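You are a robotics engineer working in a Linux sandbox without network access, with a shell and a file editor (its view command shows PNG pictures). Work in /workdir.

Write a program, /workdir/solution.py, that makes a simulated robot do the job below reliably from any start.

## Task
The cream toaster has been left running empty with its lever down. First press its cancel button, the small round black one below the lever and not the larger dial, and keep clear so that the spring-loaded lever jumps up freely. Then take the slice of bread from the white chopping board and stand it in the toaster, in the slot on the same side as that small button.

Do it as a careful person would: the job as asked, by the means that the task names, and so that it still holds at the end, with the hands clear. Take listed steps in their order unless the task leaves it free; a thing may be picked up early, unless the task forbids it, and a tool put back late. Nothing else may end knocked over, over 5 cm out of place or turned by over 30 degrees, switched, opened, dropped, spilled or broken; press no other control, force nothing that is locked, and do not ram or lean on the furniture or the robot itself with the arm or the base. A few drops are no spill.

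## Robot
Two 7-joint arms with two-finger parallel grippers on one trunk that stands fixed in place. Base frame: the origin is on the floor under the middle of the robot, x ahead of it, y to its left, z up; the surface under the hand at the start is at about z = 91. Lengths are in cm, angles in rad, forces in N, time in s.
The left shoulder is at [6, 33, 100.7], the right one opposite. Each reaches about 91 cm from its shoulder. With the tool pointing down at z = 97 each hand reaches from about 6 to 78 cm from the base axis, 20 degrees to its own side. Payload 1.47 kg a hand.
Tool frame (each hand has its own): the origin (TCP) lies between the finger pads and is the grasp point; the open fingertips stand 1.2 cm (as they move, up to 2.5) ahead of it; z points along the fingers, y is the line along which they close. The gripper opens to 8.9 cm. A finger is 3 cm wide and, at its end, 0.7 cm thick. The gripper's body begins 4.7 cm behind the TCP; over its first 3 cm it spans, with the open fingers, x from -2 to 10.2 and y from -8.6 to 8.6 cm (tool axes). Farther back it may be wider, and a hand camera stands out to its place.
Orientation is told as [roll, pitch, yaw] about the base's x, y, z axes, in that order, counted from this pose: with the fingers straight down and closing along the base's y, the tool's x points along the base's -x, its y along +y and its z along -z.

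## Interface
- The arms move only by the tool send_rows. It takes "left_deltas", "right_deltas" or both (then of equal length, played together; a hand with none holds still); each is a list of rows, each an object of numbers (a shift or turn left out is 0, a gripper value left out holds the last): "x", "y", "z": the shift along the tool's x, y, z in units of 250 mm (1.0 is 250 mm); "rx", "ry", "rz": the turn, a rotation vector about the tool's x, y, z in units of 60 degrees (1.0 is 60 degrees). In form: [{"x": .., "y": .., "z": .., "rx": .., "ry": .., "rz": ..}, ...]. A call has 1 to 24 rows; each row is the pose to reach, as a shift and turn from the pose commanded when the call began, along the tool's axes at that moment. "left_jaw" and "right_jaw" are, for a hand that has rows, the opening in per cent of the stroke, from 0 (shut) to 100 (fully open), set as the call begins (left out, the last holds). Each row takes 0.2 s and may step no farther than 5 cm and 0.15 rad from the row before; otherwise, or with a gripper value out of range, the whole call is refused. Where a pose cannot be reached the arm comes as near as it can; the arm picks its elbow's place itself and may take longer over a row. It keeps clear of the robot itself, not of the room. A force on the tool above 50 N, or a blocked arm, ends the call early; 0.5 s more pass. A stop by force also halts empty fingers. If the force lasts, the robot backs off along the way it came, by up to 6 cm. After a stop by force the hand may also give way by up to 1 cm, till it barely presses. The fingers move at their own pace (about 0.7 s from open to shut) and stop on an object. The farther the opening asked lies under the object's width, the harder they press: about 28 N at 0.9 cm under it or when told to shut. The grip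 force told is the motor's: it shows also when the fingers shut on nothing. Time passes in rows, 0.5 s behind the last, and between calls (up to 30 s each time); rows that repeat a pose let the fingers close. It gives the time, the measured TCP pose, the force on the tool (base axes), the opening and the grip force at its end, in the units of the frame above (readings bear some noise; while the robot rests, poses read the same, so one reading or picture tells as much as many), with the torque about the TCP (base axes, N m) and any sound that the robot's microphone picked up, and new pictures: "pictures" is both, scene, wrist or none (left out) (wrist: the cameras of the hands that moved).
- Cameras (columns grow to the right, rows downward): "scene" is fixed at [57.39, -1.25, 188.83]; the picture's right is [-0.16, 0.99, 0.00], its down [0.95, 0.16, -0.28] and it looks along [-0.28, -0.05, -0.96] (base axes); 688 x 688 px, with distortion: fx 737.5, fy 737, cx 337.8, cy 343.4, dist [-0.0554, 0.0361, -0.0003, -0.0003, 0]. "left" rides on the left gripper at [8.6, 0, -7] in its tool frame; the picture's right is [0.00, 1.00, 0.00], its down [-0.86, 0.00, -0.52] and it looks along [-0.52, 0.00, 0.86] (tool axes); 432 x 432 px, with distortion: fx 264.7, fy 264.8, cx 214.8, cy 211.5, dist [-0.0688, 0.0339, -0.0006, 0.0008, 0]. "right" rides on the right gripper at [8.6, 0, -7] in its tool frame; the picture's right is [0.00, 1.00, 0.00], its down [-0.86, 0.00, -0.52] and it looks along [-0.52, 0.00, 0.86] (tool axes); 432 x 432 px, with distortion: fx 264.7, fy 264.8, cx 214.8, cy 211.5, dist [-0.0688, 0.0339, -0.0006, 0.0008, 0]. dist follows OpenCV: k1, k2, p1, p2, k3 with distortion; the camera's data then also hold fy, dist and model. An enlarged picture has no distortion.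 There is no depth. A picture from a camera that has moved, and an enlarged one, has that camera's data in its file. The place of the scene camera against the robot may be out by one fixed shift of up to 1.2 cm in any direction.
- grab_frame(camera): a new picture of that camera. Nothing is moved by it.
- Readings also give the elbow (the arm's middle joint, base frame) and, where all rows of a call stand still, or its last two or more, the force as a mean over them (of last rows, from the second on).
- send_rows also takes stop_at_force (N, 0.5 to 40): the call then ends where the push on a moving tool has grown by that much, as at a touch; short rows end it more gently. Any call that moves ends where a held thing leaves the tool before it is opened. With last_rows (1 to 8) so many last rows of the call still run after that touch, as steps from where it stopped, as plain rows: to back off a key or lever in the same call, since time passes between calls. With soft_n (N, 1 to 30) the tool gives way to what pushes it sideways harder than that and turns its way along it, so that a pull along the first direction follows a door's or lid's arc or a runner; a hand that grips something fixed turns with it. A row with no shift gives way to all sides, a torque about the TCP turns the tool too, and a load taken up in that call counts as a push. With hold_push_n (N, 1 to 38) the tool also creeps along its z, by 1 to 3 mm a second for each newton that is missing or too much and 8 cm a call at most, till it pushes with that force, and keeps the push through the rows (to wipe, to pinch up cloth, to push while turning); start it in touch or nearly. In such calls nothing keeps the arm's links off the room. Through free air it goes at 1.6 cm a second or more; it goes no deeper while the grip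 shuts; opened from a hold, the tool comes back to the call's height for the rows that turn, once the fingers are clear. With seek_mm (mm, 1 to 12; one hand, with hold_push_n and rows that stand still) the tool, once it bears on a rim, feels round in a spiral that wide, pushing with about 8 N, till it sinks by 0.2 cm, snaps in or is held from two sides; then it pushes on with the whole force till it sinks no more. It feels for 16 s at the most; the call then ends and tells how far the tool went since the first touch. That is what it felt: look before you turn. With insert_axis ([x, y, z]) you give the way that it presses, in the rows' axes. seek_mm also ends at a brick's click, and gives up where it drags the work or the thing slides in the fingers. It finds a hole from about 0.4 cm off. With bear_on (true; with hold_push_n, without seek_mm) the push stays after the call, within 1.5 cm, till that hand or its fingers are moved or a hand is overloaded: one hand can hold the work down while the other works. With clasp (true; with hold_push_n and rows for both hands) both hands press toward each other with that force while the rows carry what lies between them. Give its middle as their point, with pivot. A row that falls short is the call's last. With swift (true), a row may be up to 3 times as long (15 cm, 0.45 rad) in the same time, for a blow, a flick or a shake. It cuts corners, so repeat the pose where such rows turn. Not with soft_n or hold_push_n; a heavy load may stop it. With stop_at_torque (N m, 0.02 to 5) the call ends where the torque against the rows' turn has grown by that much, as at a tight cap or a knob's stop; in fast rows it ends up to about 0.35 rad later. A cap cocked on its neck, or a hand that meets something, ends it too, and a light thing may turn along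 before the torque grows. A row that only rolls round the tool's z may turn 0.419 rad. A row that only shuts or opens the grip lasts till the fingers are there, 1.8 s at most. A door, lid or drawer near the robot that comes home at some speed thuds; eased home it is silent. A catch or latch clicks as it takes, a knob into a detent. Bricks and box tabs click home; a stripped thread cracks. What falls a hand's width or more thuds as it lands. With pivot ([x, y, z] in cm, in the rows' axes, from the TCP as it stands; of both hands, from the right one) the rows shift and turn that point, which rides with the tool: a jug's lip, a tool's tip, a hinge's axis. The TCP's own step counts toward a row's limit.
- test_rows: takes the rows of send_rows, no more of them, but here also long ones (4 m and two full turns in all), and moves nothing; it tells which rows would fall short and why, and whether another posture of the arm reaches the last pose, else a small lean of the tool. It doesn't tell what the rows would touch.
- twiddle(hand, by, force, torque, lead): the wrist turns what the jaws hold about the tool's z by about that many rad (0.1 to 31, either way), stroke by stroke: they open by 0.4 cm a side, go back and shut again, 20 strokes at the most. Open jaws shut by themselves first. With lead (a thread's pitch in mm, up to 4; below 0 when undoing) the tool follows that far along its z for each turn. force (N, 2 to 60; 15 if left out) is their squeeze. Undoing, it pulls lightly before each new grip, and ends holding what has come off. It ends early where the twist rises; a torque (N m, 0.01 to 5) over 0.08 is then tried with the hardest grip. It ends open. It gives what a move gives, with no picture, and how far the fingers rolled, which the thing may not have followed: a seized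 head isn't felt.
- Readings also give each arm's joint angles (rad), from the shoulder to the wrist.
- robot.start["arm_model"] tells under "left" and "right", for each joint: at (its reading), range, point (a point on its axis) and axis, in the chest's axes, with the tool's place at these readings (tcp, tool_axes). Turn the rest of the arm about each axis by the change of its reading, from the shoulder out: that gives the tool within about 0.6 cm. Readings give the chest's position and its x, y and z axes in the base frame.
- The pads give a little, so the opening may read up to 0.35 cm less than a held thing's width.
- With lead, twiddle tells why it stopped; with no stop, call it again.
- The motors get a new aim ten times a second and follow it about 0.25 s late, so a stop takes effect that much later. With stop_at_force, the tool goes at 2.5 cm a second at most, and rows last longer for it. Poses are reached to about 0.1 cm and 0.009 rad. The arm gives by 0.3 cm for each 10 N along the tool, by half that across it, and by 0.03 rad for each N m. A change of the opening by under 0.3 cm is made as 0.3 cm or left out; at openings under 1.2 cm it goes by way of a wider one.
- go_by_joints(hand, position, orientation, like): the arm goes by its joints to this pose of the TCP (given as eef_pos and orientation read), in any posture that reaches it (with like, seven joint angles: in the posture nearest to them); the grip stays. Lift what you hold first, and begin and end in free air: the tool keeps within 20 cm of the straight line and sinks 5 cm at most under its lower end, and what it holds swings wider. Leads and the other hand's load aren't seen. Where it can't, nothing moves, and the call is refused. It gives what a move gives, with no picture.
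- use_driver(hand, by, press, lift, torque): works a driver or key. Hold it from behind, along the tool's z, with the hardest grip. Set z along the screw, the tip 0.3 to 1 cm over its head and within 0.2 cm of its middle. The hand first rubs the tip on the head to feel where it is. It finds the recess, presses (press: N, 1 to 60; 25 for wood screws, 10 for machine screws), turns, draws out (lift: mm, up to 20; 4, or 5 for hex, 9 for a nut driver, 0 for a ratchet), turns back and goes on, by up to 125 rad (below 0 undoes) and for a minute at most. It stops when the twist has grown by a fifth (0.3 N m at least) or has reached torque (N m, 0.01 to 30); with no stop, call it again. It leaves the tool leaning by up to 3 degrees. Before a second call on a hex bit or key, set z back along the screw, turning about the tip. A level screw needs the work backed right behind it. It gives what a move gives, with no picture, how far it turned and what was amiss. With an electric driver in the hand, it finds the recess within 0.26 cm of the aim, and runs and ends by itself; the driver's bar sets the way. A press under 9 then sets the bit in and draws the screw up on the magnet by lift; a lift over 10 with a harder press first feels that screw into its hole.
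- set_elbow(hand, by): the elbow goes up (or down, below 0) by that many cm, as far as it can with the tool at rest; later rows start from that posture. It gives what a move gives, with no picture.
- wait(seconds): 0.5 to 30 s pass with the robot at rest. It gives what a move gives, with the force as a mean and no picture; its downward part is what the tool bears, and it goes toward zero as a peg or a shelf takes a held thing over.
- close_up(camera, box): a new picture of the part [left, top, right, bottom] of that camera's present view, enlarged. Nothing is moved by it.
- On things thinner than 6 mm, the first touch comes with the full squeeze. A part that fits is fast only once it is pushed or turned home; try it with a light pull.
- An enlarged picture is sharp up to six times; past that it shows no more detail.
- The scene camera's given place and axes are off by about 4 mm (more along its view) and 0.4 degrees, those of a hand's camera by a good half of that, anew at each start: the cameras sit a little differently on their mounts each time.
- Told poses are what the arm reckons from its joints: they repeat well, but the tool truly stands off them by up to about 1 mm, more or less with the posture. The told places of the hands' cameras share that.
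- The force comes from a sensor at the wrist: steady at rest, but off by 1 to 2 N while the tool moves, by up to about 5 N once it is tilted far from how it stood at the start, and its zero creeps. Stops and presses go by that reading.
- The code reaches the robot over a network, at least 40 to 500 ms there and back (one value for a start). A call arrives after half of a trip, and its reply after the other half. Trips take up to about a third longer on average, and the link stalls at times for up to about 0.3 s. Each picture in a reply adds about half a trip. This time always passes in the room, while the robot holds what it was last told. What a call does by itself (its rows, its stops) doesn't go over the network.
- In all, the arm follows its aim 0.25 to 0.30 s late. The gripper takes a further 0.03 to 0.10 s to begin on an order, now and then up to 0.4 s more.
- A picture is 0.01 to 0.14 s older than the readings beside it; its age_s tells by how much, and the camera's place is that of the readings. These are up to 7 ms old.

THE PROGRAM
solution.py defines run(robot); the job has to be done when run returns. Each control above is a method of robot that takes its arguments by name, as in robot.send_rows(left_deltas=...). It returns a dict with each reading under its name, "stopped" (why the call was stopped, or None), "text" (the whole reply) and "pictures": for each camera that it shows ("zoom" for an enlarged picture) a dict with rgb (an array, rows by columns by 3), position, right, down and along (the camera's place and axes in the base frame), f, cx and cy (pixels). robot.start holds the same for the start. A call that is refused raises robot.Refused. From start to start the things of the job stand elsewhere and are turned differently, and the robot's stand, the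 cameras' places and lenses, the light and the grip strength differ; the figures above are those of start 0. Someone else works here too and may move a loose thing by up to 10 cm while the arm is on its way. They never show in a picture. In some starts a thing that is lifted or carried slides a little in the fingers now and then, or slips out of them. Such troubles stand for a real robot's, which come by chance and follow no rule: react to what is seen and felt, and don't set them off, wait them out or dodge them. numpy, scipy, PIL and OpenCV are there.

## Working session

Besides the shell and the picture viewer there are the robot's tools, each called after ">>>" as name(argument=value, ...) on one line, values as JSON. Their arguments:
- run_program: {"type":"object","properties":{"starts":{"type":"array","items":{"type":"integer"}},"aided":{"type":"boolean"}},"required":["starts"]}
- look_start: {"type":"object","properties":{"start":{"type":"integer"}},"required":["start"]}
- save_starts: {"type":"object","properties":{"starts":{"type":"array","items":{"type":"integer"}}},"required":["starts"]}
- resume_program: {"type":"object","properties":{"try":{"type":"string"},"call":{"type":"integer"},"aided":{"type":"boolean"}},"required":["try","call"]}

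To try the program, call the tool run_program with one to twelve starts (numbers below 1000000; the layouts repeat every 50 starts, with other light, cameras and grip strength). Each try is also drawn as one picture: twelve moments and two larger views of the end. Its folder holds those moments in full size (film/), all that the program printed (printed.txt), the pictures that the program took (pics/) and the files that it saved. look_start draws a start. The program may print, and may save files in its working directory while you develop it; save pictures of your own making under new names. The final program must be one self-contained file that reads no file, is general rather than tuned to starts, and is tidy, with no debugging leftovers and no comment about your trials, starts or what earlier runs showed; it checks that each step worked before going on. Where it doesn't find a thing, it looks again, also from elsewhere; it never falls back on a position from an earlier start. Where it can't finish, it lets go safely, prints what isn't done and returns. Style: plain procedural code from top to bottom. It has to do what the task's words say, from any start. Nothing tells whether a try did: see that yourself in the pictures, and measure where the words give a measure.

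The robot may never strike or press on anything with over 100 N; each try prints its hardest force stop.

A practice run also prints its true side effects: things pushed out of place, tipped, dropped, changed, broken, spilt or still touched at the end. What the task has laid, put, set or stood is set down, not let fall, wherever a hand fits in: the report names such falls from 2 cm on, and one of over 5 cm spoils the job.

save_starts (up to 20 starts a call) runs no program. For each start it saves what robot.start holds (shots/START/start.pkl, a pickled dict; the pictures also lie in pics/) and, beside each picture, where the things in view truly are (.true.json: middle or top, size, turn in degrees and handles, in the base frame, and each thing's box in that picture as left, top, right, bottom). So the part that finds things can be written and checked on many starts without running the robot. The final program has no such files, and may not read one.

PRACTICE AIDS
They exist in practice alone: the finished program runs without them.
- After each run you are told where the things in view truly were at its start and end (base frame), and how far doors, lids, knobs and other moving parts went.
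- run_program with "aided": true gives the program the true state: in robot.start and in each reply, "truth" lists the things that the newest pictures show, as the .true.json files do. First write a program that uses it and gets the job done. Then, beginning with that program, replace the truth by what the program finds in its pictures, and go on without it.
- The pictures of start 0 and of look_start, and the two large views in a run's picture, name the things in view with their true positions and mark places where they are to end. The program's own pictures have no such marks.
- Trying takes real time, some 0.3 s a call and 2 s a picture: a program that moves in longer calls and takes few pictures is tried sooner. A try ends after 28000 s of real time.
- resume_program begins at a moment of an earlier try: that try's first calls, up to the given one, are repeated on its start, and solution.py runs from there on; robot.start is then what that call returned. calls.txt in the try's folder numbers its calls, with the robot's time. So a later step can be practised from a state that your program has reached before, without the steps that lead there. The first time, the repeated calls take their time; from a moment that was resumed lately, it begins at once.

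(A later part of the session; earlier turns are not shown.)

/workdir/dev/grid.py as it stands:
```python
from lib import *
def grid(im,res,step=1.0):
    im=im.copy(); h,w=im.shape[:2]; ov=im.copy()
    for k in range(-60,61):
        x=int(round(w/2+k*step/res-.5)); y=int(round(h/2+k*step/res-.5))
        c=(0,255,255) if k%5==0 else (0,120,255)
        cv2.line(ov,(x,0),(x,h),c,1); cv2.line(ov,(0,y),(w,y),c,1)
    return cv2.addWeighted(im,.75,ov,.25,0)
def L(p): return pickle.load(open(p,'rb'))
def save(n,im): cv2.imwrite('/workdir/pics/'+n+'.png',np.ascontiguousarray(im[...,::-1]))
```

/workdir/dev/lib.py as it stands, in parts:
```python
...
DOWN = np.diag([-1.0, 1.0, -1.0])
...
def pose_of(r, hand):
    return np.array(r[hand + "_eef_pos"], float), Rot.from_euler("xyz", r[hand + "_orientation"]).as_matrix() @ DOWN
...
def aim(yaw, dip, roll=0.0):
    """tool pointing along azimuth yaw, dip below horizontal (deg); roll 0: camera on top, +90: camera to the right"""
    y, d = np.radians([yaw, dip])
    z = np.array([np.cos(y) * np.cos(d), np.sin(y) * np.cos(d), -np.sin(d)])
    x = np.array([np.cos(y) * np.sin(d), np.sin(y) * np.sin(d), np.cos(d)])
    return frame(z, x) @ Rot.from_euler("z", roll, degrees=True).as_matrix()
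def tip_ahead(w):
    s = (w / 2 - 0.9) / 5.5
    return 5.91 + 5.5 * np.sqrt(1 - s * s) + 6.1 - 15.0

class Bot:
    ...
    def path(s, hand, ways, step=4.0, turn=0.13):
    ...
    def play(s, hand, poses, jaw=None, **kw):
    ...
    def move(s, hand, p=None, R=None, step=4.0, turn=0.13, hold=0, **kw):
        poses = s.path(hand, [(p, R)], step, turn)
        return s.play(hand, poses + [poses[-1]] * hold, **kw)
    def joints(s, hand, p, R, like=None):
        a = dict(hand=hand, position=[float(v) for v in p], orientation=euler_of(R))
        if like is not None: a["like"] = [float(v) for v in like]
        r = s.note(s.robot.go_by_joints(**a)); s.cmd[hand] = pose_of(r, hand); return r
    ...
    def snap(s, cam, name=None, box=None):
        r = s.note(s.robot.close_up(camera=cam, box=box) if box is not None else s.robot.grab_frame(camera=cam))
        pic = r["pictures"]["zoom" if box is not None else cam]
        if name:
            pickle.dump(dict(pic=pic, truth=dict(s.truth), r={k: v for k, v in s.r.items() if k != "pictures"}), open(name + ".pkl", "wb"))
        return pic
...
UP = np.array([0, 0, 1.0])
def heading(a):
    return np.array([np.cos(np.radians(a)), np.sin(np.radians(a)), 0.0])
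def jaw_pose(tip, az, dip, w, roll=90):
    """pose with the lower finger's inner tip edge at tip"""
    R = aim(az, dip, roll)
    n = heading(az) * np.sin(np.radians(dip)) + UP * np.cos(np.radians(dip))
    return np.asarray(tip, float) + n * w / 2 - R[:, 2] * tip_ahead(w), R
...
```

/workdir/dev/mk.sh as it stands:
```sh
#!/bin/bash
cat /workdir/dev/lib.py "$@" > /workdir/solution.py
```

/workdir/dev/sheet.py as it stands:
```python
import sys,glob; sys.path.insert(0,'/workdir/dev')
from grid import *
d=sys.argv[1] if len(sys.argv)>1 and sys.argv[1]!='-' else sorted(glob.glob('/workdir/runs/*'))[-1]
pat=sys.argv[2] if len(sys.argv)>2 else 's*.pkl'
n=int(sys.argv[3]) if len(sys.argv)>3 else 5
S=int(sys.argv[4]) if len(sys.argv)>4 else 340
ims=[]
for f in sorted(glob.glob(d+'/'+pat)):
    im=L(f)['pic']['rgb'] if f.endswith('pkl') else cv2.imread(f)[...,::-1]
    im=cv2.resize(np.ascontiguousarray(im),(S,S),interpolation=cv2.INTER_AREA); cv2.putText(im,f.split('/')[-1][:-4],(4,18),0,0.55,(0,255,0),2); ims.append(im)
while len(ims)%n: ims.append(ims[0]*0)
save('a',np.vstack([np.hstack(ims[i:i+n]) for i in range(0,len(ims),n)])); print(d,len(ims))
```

```bash
cd /workdir; for s in 14 5 0 12 25 8; do echo == $s; grep -n "right\|tip height" -A0 runs/018_start$s/printed.txt | cut -c1-230 | sed -n 1,12p;  grep "bread" runs/018_start$s/printed.txt | sed -n 1,7p | cut -c1-200; done
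cat > dev/multi.py <<'E'
import sys,glob; sys.path.insert(0,'/workdir/dev')
from grid import *
run=sys.argv[1]; names=sys.argv[2].split(','); S=int(sys.argv[3]) if len(sys.argv)>3 else 260
rows=[]
for d in sorted(glob.glob('/workdir/runs/%s_*'%run)):
    row=[]
    for n in names:
        f=glob.glob(d+'/'+n+'.p[kn][lg]')
        im=(L(f[0])['pic']['rgb'] if f[0].endswith('pkl') else cv2.imread(f[0])[...,::-1]) if f else np.zeros((S,S,3),np.uint8)
        im=cv2.resize(np.ascontiguousarray(im),(S,S),interpolation=cv2.INTER_AREA); cv2.putText(im,d.split('start')[-1]+' '+n,(4,18),0,0.55,(0,255,0),2); row.append(im)
    rows.append(np.hstack(row))
if len(sys.argv)>4:
    k=int(sys.argv[4])
    while len(rows)%k: rows.append(rows[0]*0)
    rows=[np.hstack(rows[i:i+k]) for i in range(0,len(rows),k)]
save('a',np.vstack(rows))
E
python3 dev/multi.py 018 b_top,b_top2,b_floor,b_under,b_lift,h_far
```

```text
== 14
12: t 17.3 right [31.43, -21.51, 110.99] [0.0, 0.0, 3.088] F [-0.5, 0.4, 0.4] T [-0.06, -0.06, 0.01] w 8.89 g 0.1 q [0.426, -0.658, 0.0, 2.204, -0.002, 1.595, 0.478]
--
15: t 20.0 right [32.4, -17.43, 95.58] [0.002, -0.004, 3.088] F [0.0, -0.1, 1.8] T [-0.01, 0.03, 0.0] w 2.99 g 0.2 q [0.44, -0.559, 0.082, 2.581, 0.049, 1.121, 0.543]
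--
17: t 26.1 right [32.44, -35.27, 98.6] [-0.979, 0.002, 3.087] F [-0.3, -0.1, 0.4] T [-0.04, -0.04, -0.04] w 2.99 g 0.2 q [0.473, -0.785, -1.072, 2.557, 0.265, 1.367, -0.367]
18:  ! right stopped: stopped in row 11 (right hand): the force on the tool changed by as mu off 0.27 []
19:tip height at touch 0.46122508737377643
--
22: t 34.0 right [32.66, -33.08, 93.87] [-0.974, 0.0, 3.089] F [-0.4, 0.5, 0.3] T [-0.07, -0.04, -0.06] w 0.99 g 0.9 q [0.524, -0.731, -1.129, 2.663, 0.279, 1.222, -0.449]
--
24: t 40.6 right [33.23, -21.82, 107.03] [-0.004, -0.001, 3.089] F [0.0, 0.1, -0.4] T [-0.02, -0.01, -0.01] w 0.97 g 0.8 q [0.394, -0.63, -0.007, 2.302, 0.0, 1.47, 0.442]
25: t 43.2 right [47.07, -19.43, 107.4] [-0.004, -0.002, 2.534] F [-0.4, 0.3, -0.3] T [-0.05, -0.05, 0.0] w 0.97 g 0.5 q [0.271, -0.159, 0.042, 1.906, 0.01, 1.393, 0.918]
     bread [32.4, -18.5, 92.6] 93.2 [[27.8, -13.4, 92.9], [27.5, -23.2, 92.6], [37.7, -22.8, 93.0], [37.5, -13.9, 92.9]] board [42.3, -18.5, 91.4]
     bread [32.4, -18.5, 92.6] 93.2 [[27.8, -13.4, 92.9], [27.5, -23.2, 92.6], [37.7, -22.8, 93.0], [37.5, -13.9, 92.9]] board [42.3, -18.5, 91.4]
     bread [31.9, -27.5, 92.5] 93.2 [[27.3, -22.5, 92.2], [26.9, -32.2, 92.4], [37.2, -31.9, 93.0], [37.0, -22.9, 92.9]] board [42.3, -18.5, 91.4]
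     bread [31.9, -27.5, 92.5] 93.2 [[27.3, -22.5, 92.2], [26.9, -32.2, 92.4], [37.2, -31.9, 93.0], [37.0, -22.9, 92.9]] board [42.3, -18.5, 91.4]
     bread [31.9, -27.4, 92.6] 93.2 [[27.3, -22.4, 92.9], [27.0, -32.2, 92.5], [37.2, -31.8, 93.0], [37.0, -22.9, 92.9]] board [42.3, -18.5, 91.4]
     bread [32.6, -21.4, 100.2] 105.6 [[26.9, -21.2, 99.1], [26.9, -22.6, 102.4], [38.0, -22.6, 103.8], [38.3, -20.4, 96.9]] board [42.3, -18.5, 91.4]
     bread [46.8, -18.7, 100.6] 105.9 [[41.4, -16.7, 102.7], [50.6, -22.7, 104.2], [52.3, -20.8, 97.4], [42.2, -15.4, 99.4]] board [42.3, -18.5, 91.4]
== 5
12: t 20.4 right [57.47, -16.37, 110.99] [0.0, 0.004, 3.087] F [-0.1, -0.3, -0.2] T [0.03, -0.02, 0.0] w 8.89 g 0.0 q [0.326, 0.244, -0.016, 1.326, 0.003, 1.567, 0.363]
--
15: t 24.2 right [58.48, -12.38, 95.55] [0.002, 0.0, 3.087] F [-0.1, 0.0, 0.8] T [0.0, 0.02, 0.0] w 2.99 g 0.4 q [0.365, 0.323, 0.012, 1.658, -0.005, 1.161, 0.431]
--
17: t 31.2 right [58.65, -30.4, 98.64] [-0.976, -0.003, 3.093] F [-1.3, 0.5, 0.1] T [-0.04, -0.1, -0.24] w 2.99 g 0.1 q [-0.197, 0.337, -0.145, 1.766, 0.963, 1.511, -0.602]
18:  ! right stopped: stopped in row 11 (right hand): the force on the tool changed by as mu off 0.32 []
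19:tip height at touch 0.5212250873737787
--
21:  ! right stopped:  off 1.95 []
--
23:  ! right stopped:  off 1.95 []
24: t 40.4 right [58.72, -28.25, 93.9] [-0.984, -0.001, 3.089] F [-1.0, 0.7, 0.3] T [-0.07, -0.07, -0.21] w 1.04 g 0.0 q [-0.176, 0.379, -0.115, 1.841, 1.005, 1.41, -0.674]
     bread [58.5, -13.4, 92.6] 93.2 [[53.9, -8.4, 92.9], [53.6, -18.2, 92.6], [63.8, -17.8, 93.0], [63.6, -8.9, 92.9]] board [68.4, -13.5, 91.4]
     bread [58.5, -13.4, 92.6] 93.2 [[53.9, -8.4, 92.9], [53.6, -18.2, 92.6], [63.8, -17.8, 93.0], [63.6, -8.9, 92.2]] board [68.4, -13.5, 91.4]
     bread [58.0, -22.6, 92.5] 93.2 [[53.5, -17.6, 92.9], [53.1, -27.4, 92.4], [63.4, -27.0, 93.0], [63.1, -18.0, 92.9]] board [68.4, -13.5, 91.4]
     bread [58.0, -22.6, 92.5] 93.2 [[53.5, -17.6, 92.9], [53.1, -27.4, 92.4], [63.4, -27.0, 93.0], [63.1, -18.0, 92.9]] board [68.4, -13.5, 91.4]
     bread [58.0, -22.6, 92.5] 93.2 [[53.5, -17.6, 92.9], [53.1, -27.4, 92.4], [63.4, -27.0, 93.0], [63.1, -18.0, 92.9]] board [68.4, -13.5, 91.4]
     bread [57.5, -18.1, 92.6] 93.2 [[53.0, -13.1, 92.9], [52.6, -22.8, 92.6], [62.8, -22.5, 93.0], [62.7, -13.6, 92.9]] board [68.1, -12.2, 91.4]
     bread [57.5, -18.1, 92.6] 93.2 [[53.0, -13.1, 92.9], [52.6, -22.8, 92.6], [62.8, -22.5, 93.0], [62.7, -13.6, 92.9]] board [68.1, -12.2, 91.4]
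== 0
12: t 19.2 right [33.6, -26.51, 110.95] [0.004, 0.002, 3.089] F [-0.2, 0.0, 0.0] T [-0.01, -0.04, 0.0] w 8.88 g 0.1 q [0.283, -0.644, -0.031, 2.197, -0.023, 1.587, 0.311]
--
15: t 22.4 right [34.61, -22.47, 95.61] [-0.005, -0.004, 3.089] F [-0.2, 0.2, 0.8] T [-0.03, -0.04, 0.01] w 3.0 g 0.2 q [0.304, -0.567, 0.04, 2.588, 0.03, 1.122, 0.377]
--
17: t 29.0 right [34.69, -40.23, 98.63] [-0.983, -0.004, 3.092] F [-2.5, 2.2, -2.6] T [0.15, -0.24, -0.33] w 3.0 g 0.0 q [0.457, -0.421, -1.154, 2.354, 0.436, 1.529, -0.649]
18:  ! right stopped: stopped in row 10 (right hand): the force on the tool changed by as mu off 0.29 []
19:tip height at touch 0.48122508737377245
--
22: t 38.3 right [34.84, -38.09, 93.91] [-0.976, 0.005, 3.084] F [-2.8, 2.8, -2.5] T [0.1, -0.25, -0.34] w 1.04 g 1.1 q [0.503, -0.382, -1.189, 2.473, 0.475, 1.388, -0.731]
--
24: t 45.2 right [35.46, -26.81, 107.04] [0.0, -0.002, 3.082] F [0.1, 0.1, -0.5] T [-0.02, 0.0, 0.0] w 1.01 g 1.3 q [0.244, -0.606, -0.026, 2.286, -0.016, 1.463, 0.284]
25: t 47.7 right [47.13, -24.53, 107.52] [-0.002, 0.002, 2.526] F [-0.2, 0.3, -0.1] T [-0.05, -0.04, 0.0] w 1.01 g 0.9 q [0.141, -0.202, 0.056, 1.946, 0.01, 1.395, 0.81]
     bread [34.6, -23.5, 92.6] 93.2 [[30.0, -18.4, 92.9], [29.7, -28.2, 92.6], [39.9, -27.8, 93.0], [39.7, -18.9, 92.9]] board [44.5, -23.5, 91.4]
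     bread [34.6, -23.5, 92.6] 93.2 [[30.0, -18.4, 92.9], [29.7, -28.2, 92.6], [39.9, -27.8, 93.0], [39.7, -18.9, 92.9]] board [44.5, -23.5, 91.4]
     bread [34.1, -32.5, 92.5] 93.2 [[29.5, -27.5, 92.9], [29.2, -37.2, 92.4], [39.5, -36.8, 93.0], [39.2, -27.9, 92.9]] board [44.5, -23.5, 91.4]
     bread [34.1, -32.5, 92.5] 93.2 [[29.5, -27.5, 92.9], [29.2, -37.2, 92.4], [39.5, -36.8, 93.0], [39.2, -27.9, 92.9]] board [44.5, -23.5, 91.4]
     bread [34.1, -32.1, 92.6] 93.2 [[29.5, -27.1, 92.9], [29.2, -36.9, 92.5], [39.5, -36.4, 93.0], [39.2, -27.5, 92.2]] board [44.5, -23.5, 91.4]
     bread [34.8, -26.2, 100.2] 105.5 [[29.2, -25.7, 98.2], [29.2, -27.3, 102.3], [40.2, -27.6, 103.8], [40.6, -25.1, 96.9]] board [44.5, -23.5, 91.4]
     bread [46.9, -23.8, 100.6] 105.9 [[41.5, -21.6, 102.7], [50.7, -27.7, 104.3], [52.3, -26.0, 97.4], [42.3, -20.4, 99.4]] board [44.5, -23.5, 91.4]
== 12
12: t 21.6 right [51.64, -17.36, 110.99] [-0.002, -0.002, 3.093] F [0.2, -0.2, -0.4] T [0.03, 0.02, 0.0] w 8.88 g 0.0 q [0.33, 0.026, 0.0, 1.6, 0.002, 1.515, 0.379]
--
15: t 25.5 right [52.62, -13.46, 95.53] [0.002, 0.004, 3.082] F [-0.2, -0.1, 1.7] T [0.01, -0.02, 0.0] w 3.0 g 0.1 q [0.361, 0.127, 0.038, 1.923, -0.009, 1.089, 0.464]
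--
17: t 32.7 right [52.53, -31.22, 98.76] [-0.972, 0.004, 3.088] F [-1.0, -0.8, -0.5] T [0.15, -0.06, -0.13] w 3.0 g 0.2 q [-0.044, 0.162, -0.354, 1.998, 0.946, 1.515, -0.679]
18:  ! right stopped: stopped in row 9 (right hand): the force on the tool changed by as muc off 0.59 []
19:tip height at touch 0.7812250873737696
--
22: t 41.9 right [52.69, -28.99, 94.17] [-0.978, -0.002, 3.086] F [-0.8, -0.9, -0.7] T [0.17, -0.04, -0.09] w 1.04 g 1.3 q [-0.023, 0.213, -0.321, 2.065, 0.998, 1.422, -0.747]
--
24: t 48.8 right [53.28, -17.75, 107.39] [-0.002, 0.002, 3.087] F [-0.1, -0.4, -0.6] T [0.06, -0.02, -0.01] w 1.04 g 0.0 q [0.319, 0.059, -0.009, 1.663, 0.002, 1.415, 0.365]
25: t 51.4 right [53.59, -15.39, 107.55] [0.0, 0.0, 2.529] F [-0.1, -0.4, -0.1] T [0.04, -0.02, 0.0] w 1.0 g 0.1 q [0.356, 0.099, -0.002, 1.611, 0.0, 1.429, 0.967]
     bread [52.6, -14.4, 92.6] 93.2 [[48.0, -9.3, 92.9], [47.7, -19.1, 92.6], [57.9, -18.7, 93.0], [57.7, -9.8, 92.9]] board [62.5, -14.4, 91.4]
     bread [52.6, -14.4, 92.6] 93.2 [[48.0, -9.3, 92.9], [47.7, -19.1, 92.6], [57.9, -18.7, 93.0], [57.7, -9.8, 92.2]] board [62.5, -14.4, 91.4]
     bread [52.0, -23.4, 92.5] 93.2 [[47.5, -18.3, 92.2], [47.1, -28.1, 92.4], [57.4, -27.8, 93.0], [57.2, -18.8, 92.9]] board [62.5, -14.4, 91.4]
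     bread [52.0, -23.4, 92.5] 93.2 [[47.5, -18.3, 92.2], [47.1, -28.1, 92.4], [57.4, -27.8, 93.0], [57.2, -18.8, 92.9]] board [62.5, -14.4, 91.4]
     bread [52.1, -23.1, 92.6] 93.2 [[47.5, -18.1, 92.9], [47.2, -27.9, 92.5], [57.4, -27.5, 93.0], [57.2, -18.6, 92.9]] board [62.5, -14.4, 91.4]
     bread [52.7, -17.6, 100.3] 105.7 [[47.0, -17.1, 99.2], [47.0, -18.4, 101.7], [58.1, -18.7, 103.9], [58.4, -16.9, 96.8]] board [62.5, -14.4, 91.4]
     bread [53.0, -24.6, 92.5] 93.2 [[48.1, -19.9, 92.9], [49.0, -30.1, 92.3], [58.7, -28.6, 92.8], [57.8, -19.7, 92.9]] board [62.5, -14.4, 91.4]
== 25
12: t 22.6 right [56.1, -21.52, 111.0] [0.002, -0.002, 3.093] F [0.1, -0.1, -0.3] T [0.01, 0.01, 0.0] w 8.88 g 0.1 q [0.257, 0.145, -0.035, 1.454, 0.003, 1.545, 0.272]
--
15: t 26.8 right [57.16, -17.45, 95.54] [-0.002, 0.002, 3.082] F [0.2, 0.0, 0.8] T [0.0, 0.03, 0.0] w 3.0 g 0.1 q [0.295, 0.223, 0.0, 1.798, 0.002, 1.119, 0.353]
--
17: t 33.9 right [57.07, -35.25, 98.67] [-0.981, 0.004, 3.089] F [-0.9, 0.1, -0.4] T [0.09, -0.1, -0.13] w 3.0 g 0.1 q [-0.244, 0.349, -0.213, 1.749, 0.939, 1.599, -0.665]
18:  ! right stopped: stopped in row 10 (right hand): the force on the tool changed by as mu off 0.29 []
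19:tip height at touch 0.48122508737377245
--
21:  ! right stopped:  off 2.03 []
--
23:  ! right stopped:  off 2.11 []
24: t 44.2 right [57.25, -33.08, 93.85] [-0.976, 0.004, 3.089] F [-0.7, -0.1, -0.7] T [0.14, -0.08, -0.11] w 0.99 g 0.1 q [-0.216, 0.384, -0.183, 1.829, 0.965, 1.487, -0.728]
     bread [57.1, -18.5, 92.6] 93.2 [[52.5, -13.4, 92.9], [52.2, -23.2, 92.6], [62.4, -22.8, 93.0], [62.2, -13.9, 92.9]] board [67.0, -18.5, 91.4]
     bread [57.1, -18.5, 92.6] 93.2 [[52.5, -13.4, 92.9], [52.2, -23.2, 92.6], [62.4, -22.8, 93.0], [62.2, -13.9, 92.2]] board [67.0, -18.5, 91.4]
     bread [56.5, -27.5, 92.5] 93.2 [[51.9, -22.5, 92.2], [51.6, -32.3, 92.4], [61.9, -31.9, 93.0], [61.6, -22.9, 92.9]] board [67.0, -18.5, 91.4]
     bread [56.5, -27.5, 92.5] 93.2 [[51.9, -22.5, 92.2], [51.6, -32.3, 92.4], [61.9, -31.9, 93.0], [61.6, -22.9, 92.9]] board [67.0, -18.5, 91.4]
     bread [56.5, -27.5, 92.5] 93.2 [[51.9, -22.5, 92.2], [51.6, -32.3, 92.4], [61.9, -31.9, 93.0], [61.6, -22.9, 92.9]] board [67.0, -18.5, 91.4]
     bread [56.6, -24.3, 92.6] 93.2 [[51.8, -19.5, 92.6], [51.6, -28.9, 92.6], [61.8, -28.8, 93.0], [61.8, -19.8, 92.2]] board [67.3, -17.4, 91.4]
     bread [56.6, -24.3, 92.6] 93.2 [[51.8, -19.5, 92.6], [51.6, -28.9, 92.6], [61.8, -28.8, 93.0], [61.8, -19.8, 92.2]] board [67.3, -17.4, 91.4]
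== 8
12: t 24.4 right [46.69, -26.52, 110.99] [-0.004, 0.002, 3.089] F [0.0, 0.1, 0.1] T [-0.02, 0.0, 0.0] w 8.88 g 0.1 q [0.122, -0.216, 0.031, 1.861, 0.009, 1.496, 0.202]
--
15: t 29.0 right [47.7, -22.55, 95.54] [0.005, 0.002, 3.089] F [0.4, 0.2, 1.2] T [-0.02, 0.02, 0.0] w 3.0 g 0.4 q [0.154, -0.119, 0.091, 2.206, 0.005, 1.052, 0.295]
--
17: t 36.6 right [47.7, -40.3, 98.73] [-0.97, 0.003, 3.088] F [0.6, -1.5, 0.0] T [0.12, 0.05, 0.09] w 3.0 g 0.1 q [-0.171, 0.176, -0.464, 1.97, 0.833, 1.681, -0.806]
18:  ! right stopped: stopped in row 11 (right hand): the force on the tool changed by as mu off 0.34 []
19:tip height at touch 0.5412250873737747
--
21:  ! right stopped:  off 1.92 []
--
23:  ! right stopped:  off 1.85 []
24: t 47.3 right [47.88, -38.11, 93.89] [-0.981, 0.0, 3.093] F [0.4, -1.4, 0.1] T [0.1, 0.03, 0.06] w 0.96 g 0.0 q [-0.154, 0.222, -0.429, 2.058, 0.874, 1.581, -0.88]
     bread [47.7, -23.5, 92.6] 93.2 [[43.1, -18.4, 92.9], [42.8, -28.2, 92.6], [53.0, -27.8, 93.0], [52.8, -18.9, 92.9]] board [57.6, -23.5, 91.4]
     bread [47.7, -23.5, 92.6] 93.2 [[43.1, -18.4, 92.9], [42.8, -28.2, 92.6], [53.0, -27.8, 93.0], [52.8, -18.9, 92.2]] board [57.6, -23.5, 91.4]
     bread [47.1, -32.5, 92.5] 93.2 [[42.6, -27.4, 92.2], [42.2, -37.2, 92.4], [52.5, -36.9, 93.0], [52.3, -27.9, 92.9]] board [57.6, -23.5, 91.4]
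     bread [47.1, -32.5, 92.5] 93.2 [[42.6, -27.4, 92.2], [42.2, -37.2, 92.4], [52.5, -36.9, 93.0], [52.3, -27.9, 92.9]] board [57.6, -23.5, 91.4]
     bread [47.1, -32.5, 92.5] 93.2 [[42.6, -27.4, 92.2], [42.2, -37.2, 92.4], [52.5, -36.9, 93.0], [52.3, -27.9, 92.9]] board [57.6, -23.5, 91.4]
     bread [47.2, -29.3, 92.6] 93.2 [[42.7, -24.2, 92.2], [42.3, -34.0, 92.6], [52.6, -33.7, 92.1], [52.4, -24.8, 92.9]] board [57.8, -22.8, 91.4]
     bread [47.2, -29.3, 92.6] 93.2 [[42.7, -24.2, 92.2], [42.3, -34.0, 92.6], [52.6, -33.7, 92.1], [52.4, -24.8, 92.9]] board [57.8, -22.8, 91.4]
```

View /workdir/pics/a.png

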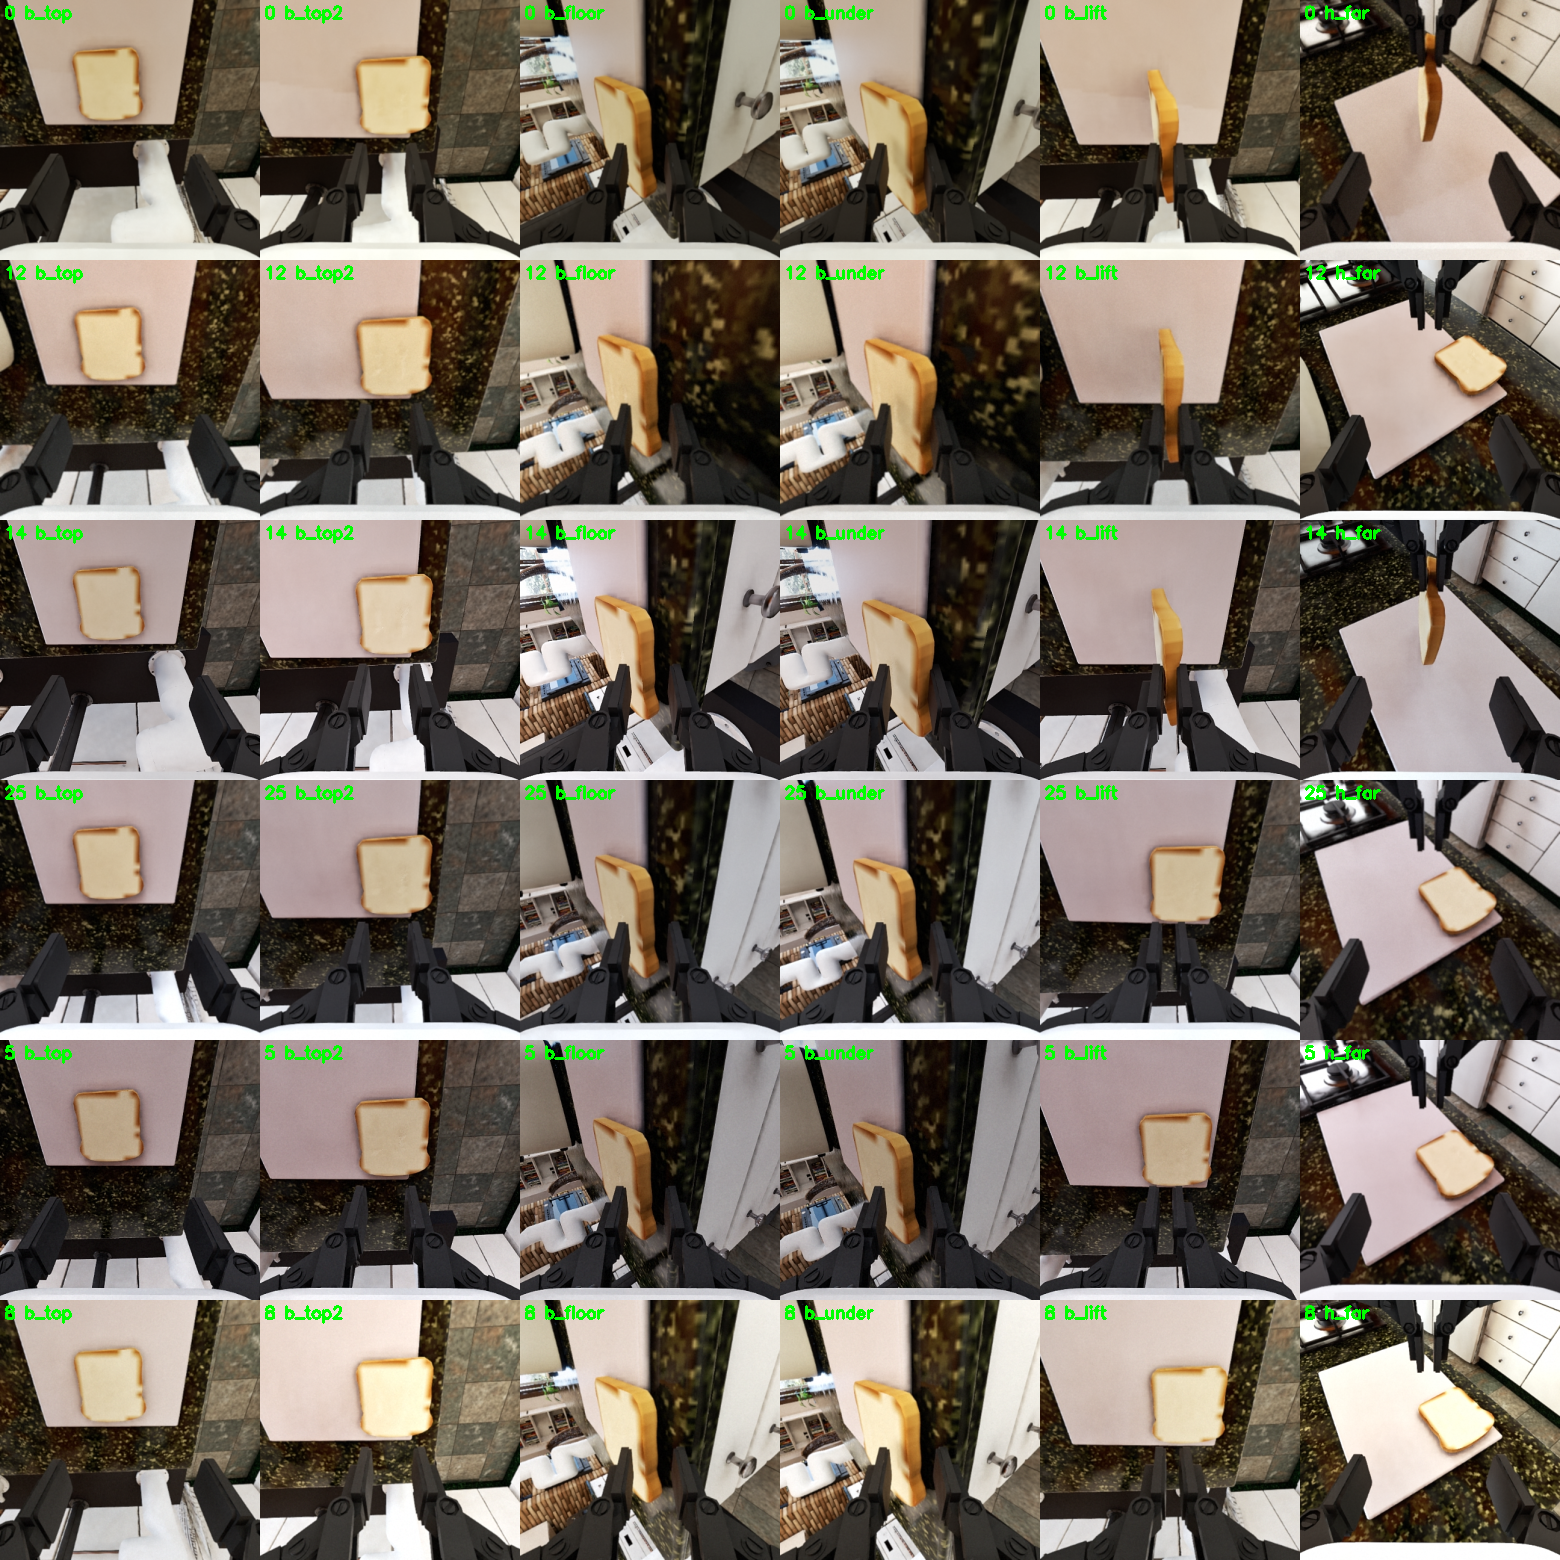

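```bash
cd /workdir; for r in 011 012 013; do echo $r; cat runs/${r}_start6/printed.txt | cut -c1-170; done; python3 dev/sheet.py runs/013_start6 's0[0-3]*.png' 4 400
```

```text
011
     bread [47.6, -14.9, 92.5] 93.2 [[43.0, -9.9, 92.9], [42.6, -19.6, 92.4], [52.9, -19.3, 93.0], [52.7, -10.3, 92.9]] board [57.5, -5.9, 91.4]
 t 15.9 right [49.1, -22.64, 98.74] [-0.978, 0.007, 3.14] F [0.7, 0.4, 0.0] T [-0.04, 0.06, 0.1] w 3.01 g 0.0 q [0.304, 0.0, -0.506, 2.196, 0.977, 1.374, -0.634]
  ! right stopped: stopped in row 8 (right hand): the force on the tool changed by as muc off 0.54 []
tip height at touch 0.7412250873737776
floor      [49.07, -22.33, 94.37] F [0.6, 0.9, 0.7] w 2.95 g 0.1 | bread [47.6, -14.9, 92.5] 93.2
under      [49.11, -20.27, 94.38] F [0.3, -0.1, -0.3] w 3.01 g 0.1 | bread [47.6, -14.8, 92.6] 93.2
w20        [49.09, -20.57, 94.25] F [0.4, 0.5, -0.3] w 2.0 g 0.1 | bread [47.5, -14.5, 92.6] 93.2
w13        [49.13, -20.72, 94.16] F [0.6, 0.3, -0.3] w 1.28 g 0.0 | bread [47.5, -14.4, 92.6] 93.3
w9         [49.06, -20.84, 94.05] F [0.5, 0.3, 0.0] w 0.85 g 1.1 | bread [47.5, -14.4, 92.6] 93.3
w6         [49.1, -20.9, 93.88] F [0.5, 0.6, 0.6] w 0.2 g 11.2 | bread [47.5, -14.6, 92.6] 93.3
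lift2      [49.09, -20.58, 95.92] F [0.7, 0.4, -0.5] w 0.16 g 11.0 | bread [47.6, -14.5, 93.1] 95.0
lift5      [49.12, -18.21, 99.51] F [0.3, 0.2, -0.3] w 0.16 g 11.0 | bread [47.6, -13.7, 94.5] 98.1
lift9      [49.11, -12.91, 103.75] F [0.3, 0.4, -0.8] w 0.16 g 10.6 | bread [47.7, -11.5, 97.0] 102.1
lift13     [49.11, -11.74, 107.72] F [0.1, 0.2, -0.8] w 0.16 g 11.0 | bread [48.0, -11.1, 100.7] 106.0
012
[ 49.08       -18.99906233  92.03789664]
w75        [49.12, -20.74, 94.01] F [0.7, 0.6, 0.1] w 0.2 g 9.4 | bread [47.6, -14.5, 92.6] 93.4
lift2      [49.06, -20.55, 96.04] F [0.5, 0.3, -0.5] w 0.2 g 9.3 | bread [47.6, -14.6, 93.1] 95.2
lift5      [49.1, -18.17, 99.65] F [0.5, 0.3, -0.5] w 0.16 g 9.2 | bread [47.7, -13.8, 94.6] 98.3
lift8      [49.09, -13.15, 103.16] F [0.6, 0.1, -0.7] w 0.16 g 9.8 | bread [47.6, -11.4, 96.6] 101.7
loose      [49.09, -12.85, 103.26] F [0.6, 0.0, -0.6] w 1.8 g 0.1 | bread [47.6, -12.4, 95.8] 100.6
deep       [49.03, -12.42, 101.04] F [0.3, 0.2, -0.6] w 1.8 g 0.3 | bread [47.5, -11.2, 94.3] 98.4
w120       [49.1, -12.4, 101.08] F [0.7, 0.1, -0.4] w 1.21 g 0.0 | bread [47.5, -11.1, 94.3] 98.5
w90        [49.11, -12.4, 101.07] F [0.7, 0.1, -0.3] w 0.85 g 0.2 | bread [47.5, -11.0, 94.3] 98.5
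up         [49.1, -10.43, 107.02] F [0.5, 0.2, -1.2] w 0.85 g 0.1 | bread [48.1, -11.1, 99.1] 104.7
013
[ 49.08       -18.99906233  92.03789664]
w88        [49.1, -20.7, 94.09] F [0.6, 0.5, -0.1] w 0.85 g 1.2 | bread [47.5, -14.4, 92.6] 93.3
lift2      [49.09, -20.22, 96.11] F [0.4, 0.4, -0.6] w 0.85 g 0.7 | bread [47.5, -14.3, 93.1] 95.3
lift5      [49.08, -17.07, 99.65] F [0.7, 0.4, -0.3] w 0.85 g 0.5 | bread [47.6, -12.9, 94.5] 98.3
lift9      [49.11, -10.66, 104.45] F [0.4, 0.0, -0.8] w 0.85 g 1.2 | bread [47.9, -9.9, 97.5] 102.7
stand      [49.07, -10.56, 103.61] F [0.6, -0.2, -0.2] w 0.85 g 0.8 | bread [47.8, -9.9, 96.9] 102.0
loose      [49.08, -10.57, 103.53] F [0.5, 0.1, -0.5] w 2.03 g 0.0 | bread [48.1, -10.9, 96.4] 101.6
deep       [49.06, -10.55, 101.27] F [0.5, -0.1, -0.2] w 2.03 g 0.0 | bread [48.3, -15.3, 92.5] 93.2
w140       [49.07, -10.55, 101.31] F [0.5, -0.2, -0.3] w 1.44 g 0.0 | bread [48.3, -15.3, 92.5] 93.2
w105       [49.07, -10.55, 101.31] F [0.6, -0.1, -0.4] w 1.04 g 0.0 | bread [48.3, -15.3, 92.5] 93.2
up         [49.08, -10.58, 107.26] F [0.5, -0.3, -0.5] w 1.04 g 0.0 | bread [48.3, -15.3, 92.5] 93.2
runs/013_start6 8
```

View /workdir/pics/a.png

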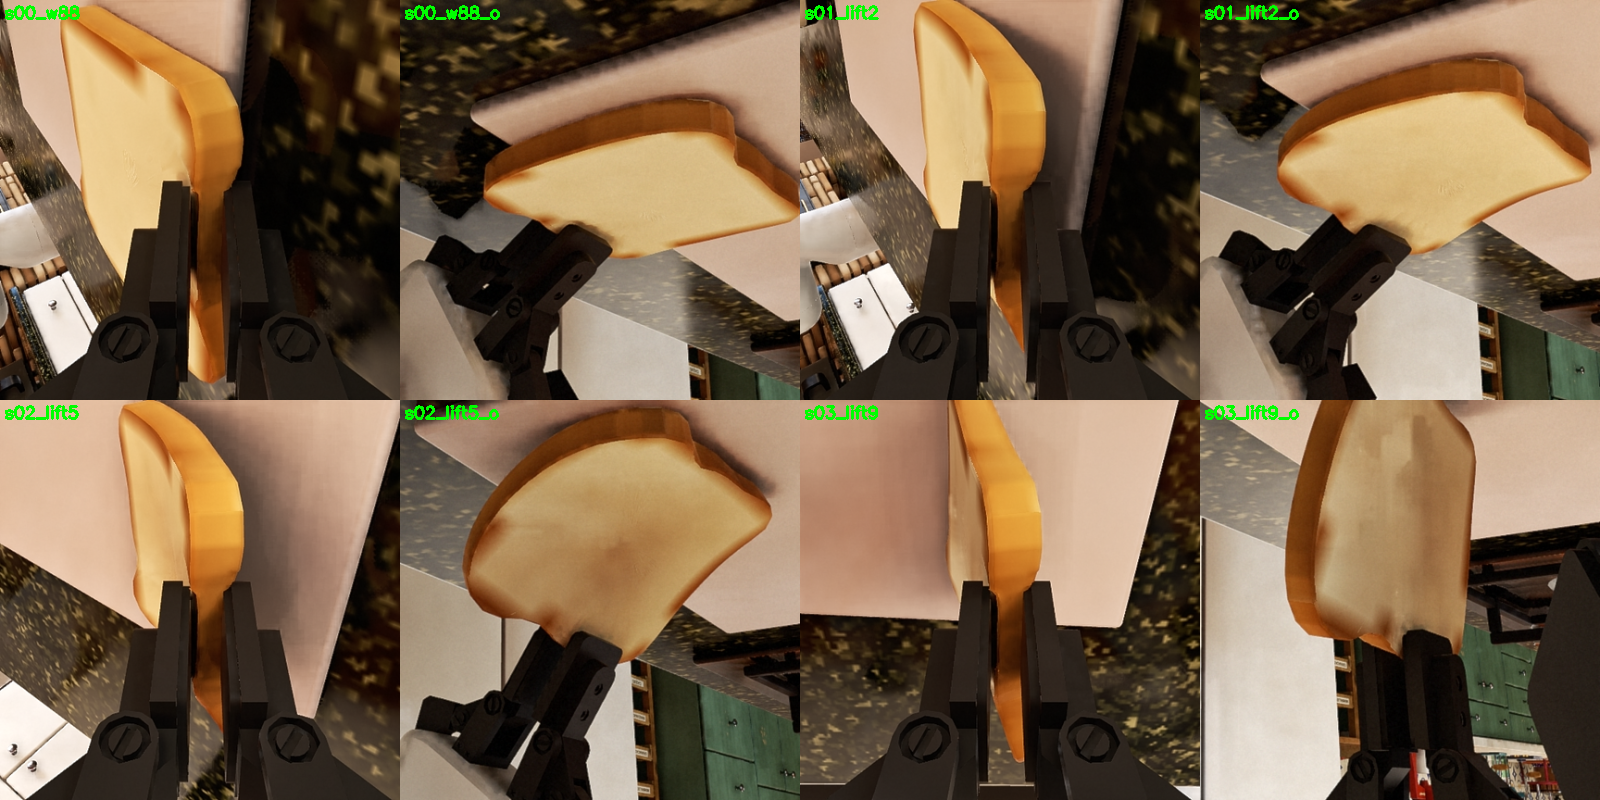

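```bash
cd /workdir; cat > dev/e15.py <<'E'

def run(robot):
    b = Bot(robot)
    def tr(n): return np.array(b.truth[n]["centre"], float)
    def tb(tag): print("    ", tag, "bread", b.truth["slice of bread"]["centre"], b.truth["slice of bread"]["top_z"], "board", b.truth.get("chopping board", {}).get("centre"), "toaster", b.truth["toaster"]["centre"])
    def sh(hand, tag): r = b.r; print(tag, r["time"], r[hand + "_eef_pos"], "w", r[hand + "_width"], "g", r[hand + "_gripper_force"], "q", r[hand + "_joint angles"])
    T = tr("toaster")
    b.move("right", [33, -24, 120], DOWN)
    b.move("left", [T[0] - 18, T[1], 123], aim(0, 76, 180), jaw=8.9); sh("left", "top"); b.snap("left", "t_top")
    T = tr("toaster")
    b.play("left", b.path("left", [([T[0] - 24, T[1], 114], None), ([T[0] - 23, T[1], 102], aim(0, 70, 180))])); b.snap("left", "t_front")
    B = np.array(b.truth["toaster cancel button"]["handles"][0])
    R = aim(-15, 56, 180)
    def at(P): return P - R[:, 2] * tip_ahead(0) + R[:, 0] * 1.5
    b.play("left", b.path("left", [(at(B + [-3, 0, 0]), R), (at(B + [-0.8, 0, 0]), R)], step=2), jaw=0)
    r = b.move("left", at(B + [0.8, 0, 0]), R, step=0.15, stop_at_force=3.5); print(pose_of(r, "left")[0] - at(B), r["left_contact_force"])
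    b.move("left", at(B + [-3, 0, 0]), R)
    b.move("left", [T[0] - 23, T[1], 102], aim(0, 70, 180), jaw=8.9); b.snap("left", "t_after"); print("lever", b.truth["toaster lever"]["now"])
    b.play("left", b.path("left", [([T[0] - 24, T[1], 114], None), ([T[0] - 18, T[1], 123], aim(0, 76, 180))])); b.snap("left", "t_top2"); b.snap("scene", "scene2")
    br = tr("slice of bread")
    az = 87; u = heading(az); v = heading(az - 90)
    R = aim(az, 90, 90); w = 3.0
    b.joints("right", [br[0] - 1, br[1] - 3, 111], R, like=[0, 0, 0, 2.0, 0.2, 1.2, 0.2]); b.snap("right", "b_top"); tb("top")
    br = tr("slice of bread"); bo = tr("chopping board")
    edge = bo @ u - 12.5
    shift = (edge - 1.9) - (br @ u - 5.0)
    p = np.array([br[0], br[1] + 1.0, 93.2 + tip_ahead(w) - 0.2])
    b.play("right", b.path("right", [(p + UP, R)]) + [(p + 0.5 * UP, R), (p, R)], jaw=w)
    b.move("right", p + shift * u, R, step=1.0)
    b.move("right", b.cmd["right"][0] + 12 * UP); b.snap("right", "b_top2"); tb("dragged")
    br = tr("slice of bread")
    e = br - 5.0 * u + 1.0 * v; e[2] = 91
    w = 2.6; dip = 34
    b.move("right", *jaw_pose(e - 1.5 * u + UP * 5, az, dip, w), jaw=w)
    b.move("right", *jaw_pose(e - 0.6 * u + UP * 1.2, az, dip, w))
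    b.move("right", *jaw_pose(e - 0.6 * u + UP * 0.45, az, dip, w), step=0.1, stop_at_force=2.0)
    p, R = pose_of(b.r, "right")
    h = (p - jaw_pose(e - 0.6 * u, az, dip, w)[0])[2]
    print("tip height at touch", h); h = np.clip(h, 0.68, 0.8); b.snap("right", "b_floor"); tb("floor")
    tip = e + h * UP + 1.3 * u
    b.move("right", *jaw_pose(tip, az, dip, w), step=0.4); b.snap("right", "b_under"); tb("under")
    b.move("right", jaw=1.4, hold=1)
    w = 1.0
    b.move("right", jaw=w, hold=2); sh("right", "pinch"); b.snap("right", "b_pinch"); tb("pinch")
    p, R = b.cmd["right"]; tip = p - jaw_pose([0, 0, 0], az, dip, w)[0]
    b.play("right", b.path("right", [jaw_pose(tip + 2 * UP + 0.6 * u, az, dip, w), jaw_pose(tip + 5 * UP + 3 * u, az, 55, w), jaw_pose(tip + 9.0 * UP + 8 * u, az, 90, w), jaw_pose(tip + 12.0 * UP + 9 * u, az, 90, w)], step=0.9, turn=0.08))
    b.snap("right", "b_lift"); tb("lift"); sh("right", "lift"); print("BITE", b.truth["slice of bread"]["centre"][2] + 5.0 - (b.r["right_eef_pos"][2] - tip_ahead(w)))
    a = -35; h = heading(a); n = heading(a + 90)
    H = np.array([max(47, bo[0] - 9), bo[1] - 1, 104.5])
    b.move("right", H + tip_ahead(w) * UP, aim(a, 90, 0), step=1.5, turn=0.08); sh("right", "H")
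    RL = aim(a, 28, 0)
    G = H - 1.0 * h - 5.75 * h + 3.0 * h - 4.0 * UP
    b.joints("left", G - RL[:, 2] * 10, RL, like=[0.9, 0, 0, 2.4, 0, -0.3, 0.3]); sh("left", "far")
    b.snap("left", "h_far"); tb("H")
    br = tr("slice of bread"); G = br - 2.75 * h + 0.3 * UP
    if br[2] < 96: print("LOST"); return
    b.move("left", G - RL[:, 2] * tip_ahead(1.1), RL, step=1.5, jaw=4.5)
    b.move("left", jaw=1.5, hold=1)
    b.move("left", jaw=1.05, hold=2); sh("left", "both"); b.snap("left", "h_both")
    b.move("right", jaw=3.5, hold=1)
    b.play("right", b.path("right", [(b.cmd["right"][0] + 6 * UP + 2 * h, None), ([40, -42, 115], aim(-10, 90, 0))])); b.snap("left", "h_left"); tb("left")
    def lp(tip, R): return np.asarray(tip, float) - R[:, 2] * tip_ahead(1.1), R
    b.play("left", b.path("left", [lp(G + 6 * UP - 3 * h, aim(a, 60, 0)), lp([38, 0, 118], aim(a, 90, 0)), lp([38, 8, 121], aim(-110, 90, 0)), lp([40, 12, 121], aim(-180, 90, 0))], step=2.5, turn=0.12)); sh("left", "turned")
    T = tr("toaster"); S = np.array([T[0], T[1] + 2.8, 0])
    RL = aim(0, 68, 180)
    b.move("left", *lp(S + [-11, 0, 122.5], RL), step=2.5, turn=0.1); b.snap("left", "c_before"); tb("before")
    T = tr("toaster"); S = np.array([T[0], T[1] + 2.8, 0])
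    b.move("left", *lp(S + [-0.5, 0, 121.5], RL), step=2.5, turn=0.1); sh("left", "over"); b.snap("left", "c_over"); tb("over")
    b.move("left", *lp(S + [-0.5, 0, 117], RL), step=0.7); b.snap("left", "c_in1"); tb("in1")
    b.move("left", *lp(S + [-0.5, 0, 111.4], RL), step=0.7); sh("left", "in"); b.snap("left", "c_in3"); tb("in3")
    b.move("left", jaw=4.0, hold=2)
    b.move("left", b.cmd["left"][0] + [-4, 0, 8]); b.snap("left", "d_out"); tb("out")
    b.move("left", [T[0] - 18, T[1], 123], aim(0, 76, 180), jaw=8.9); b.snap("left", "d_top"); b.snap("scene", "d_scene")
E
dev/mk.sh dev/e15.py
```

```text
(no output)
```

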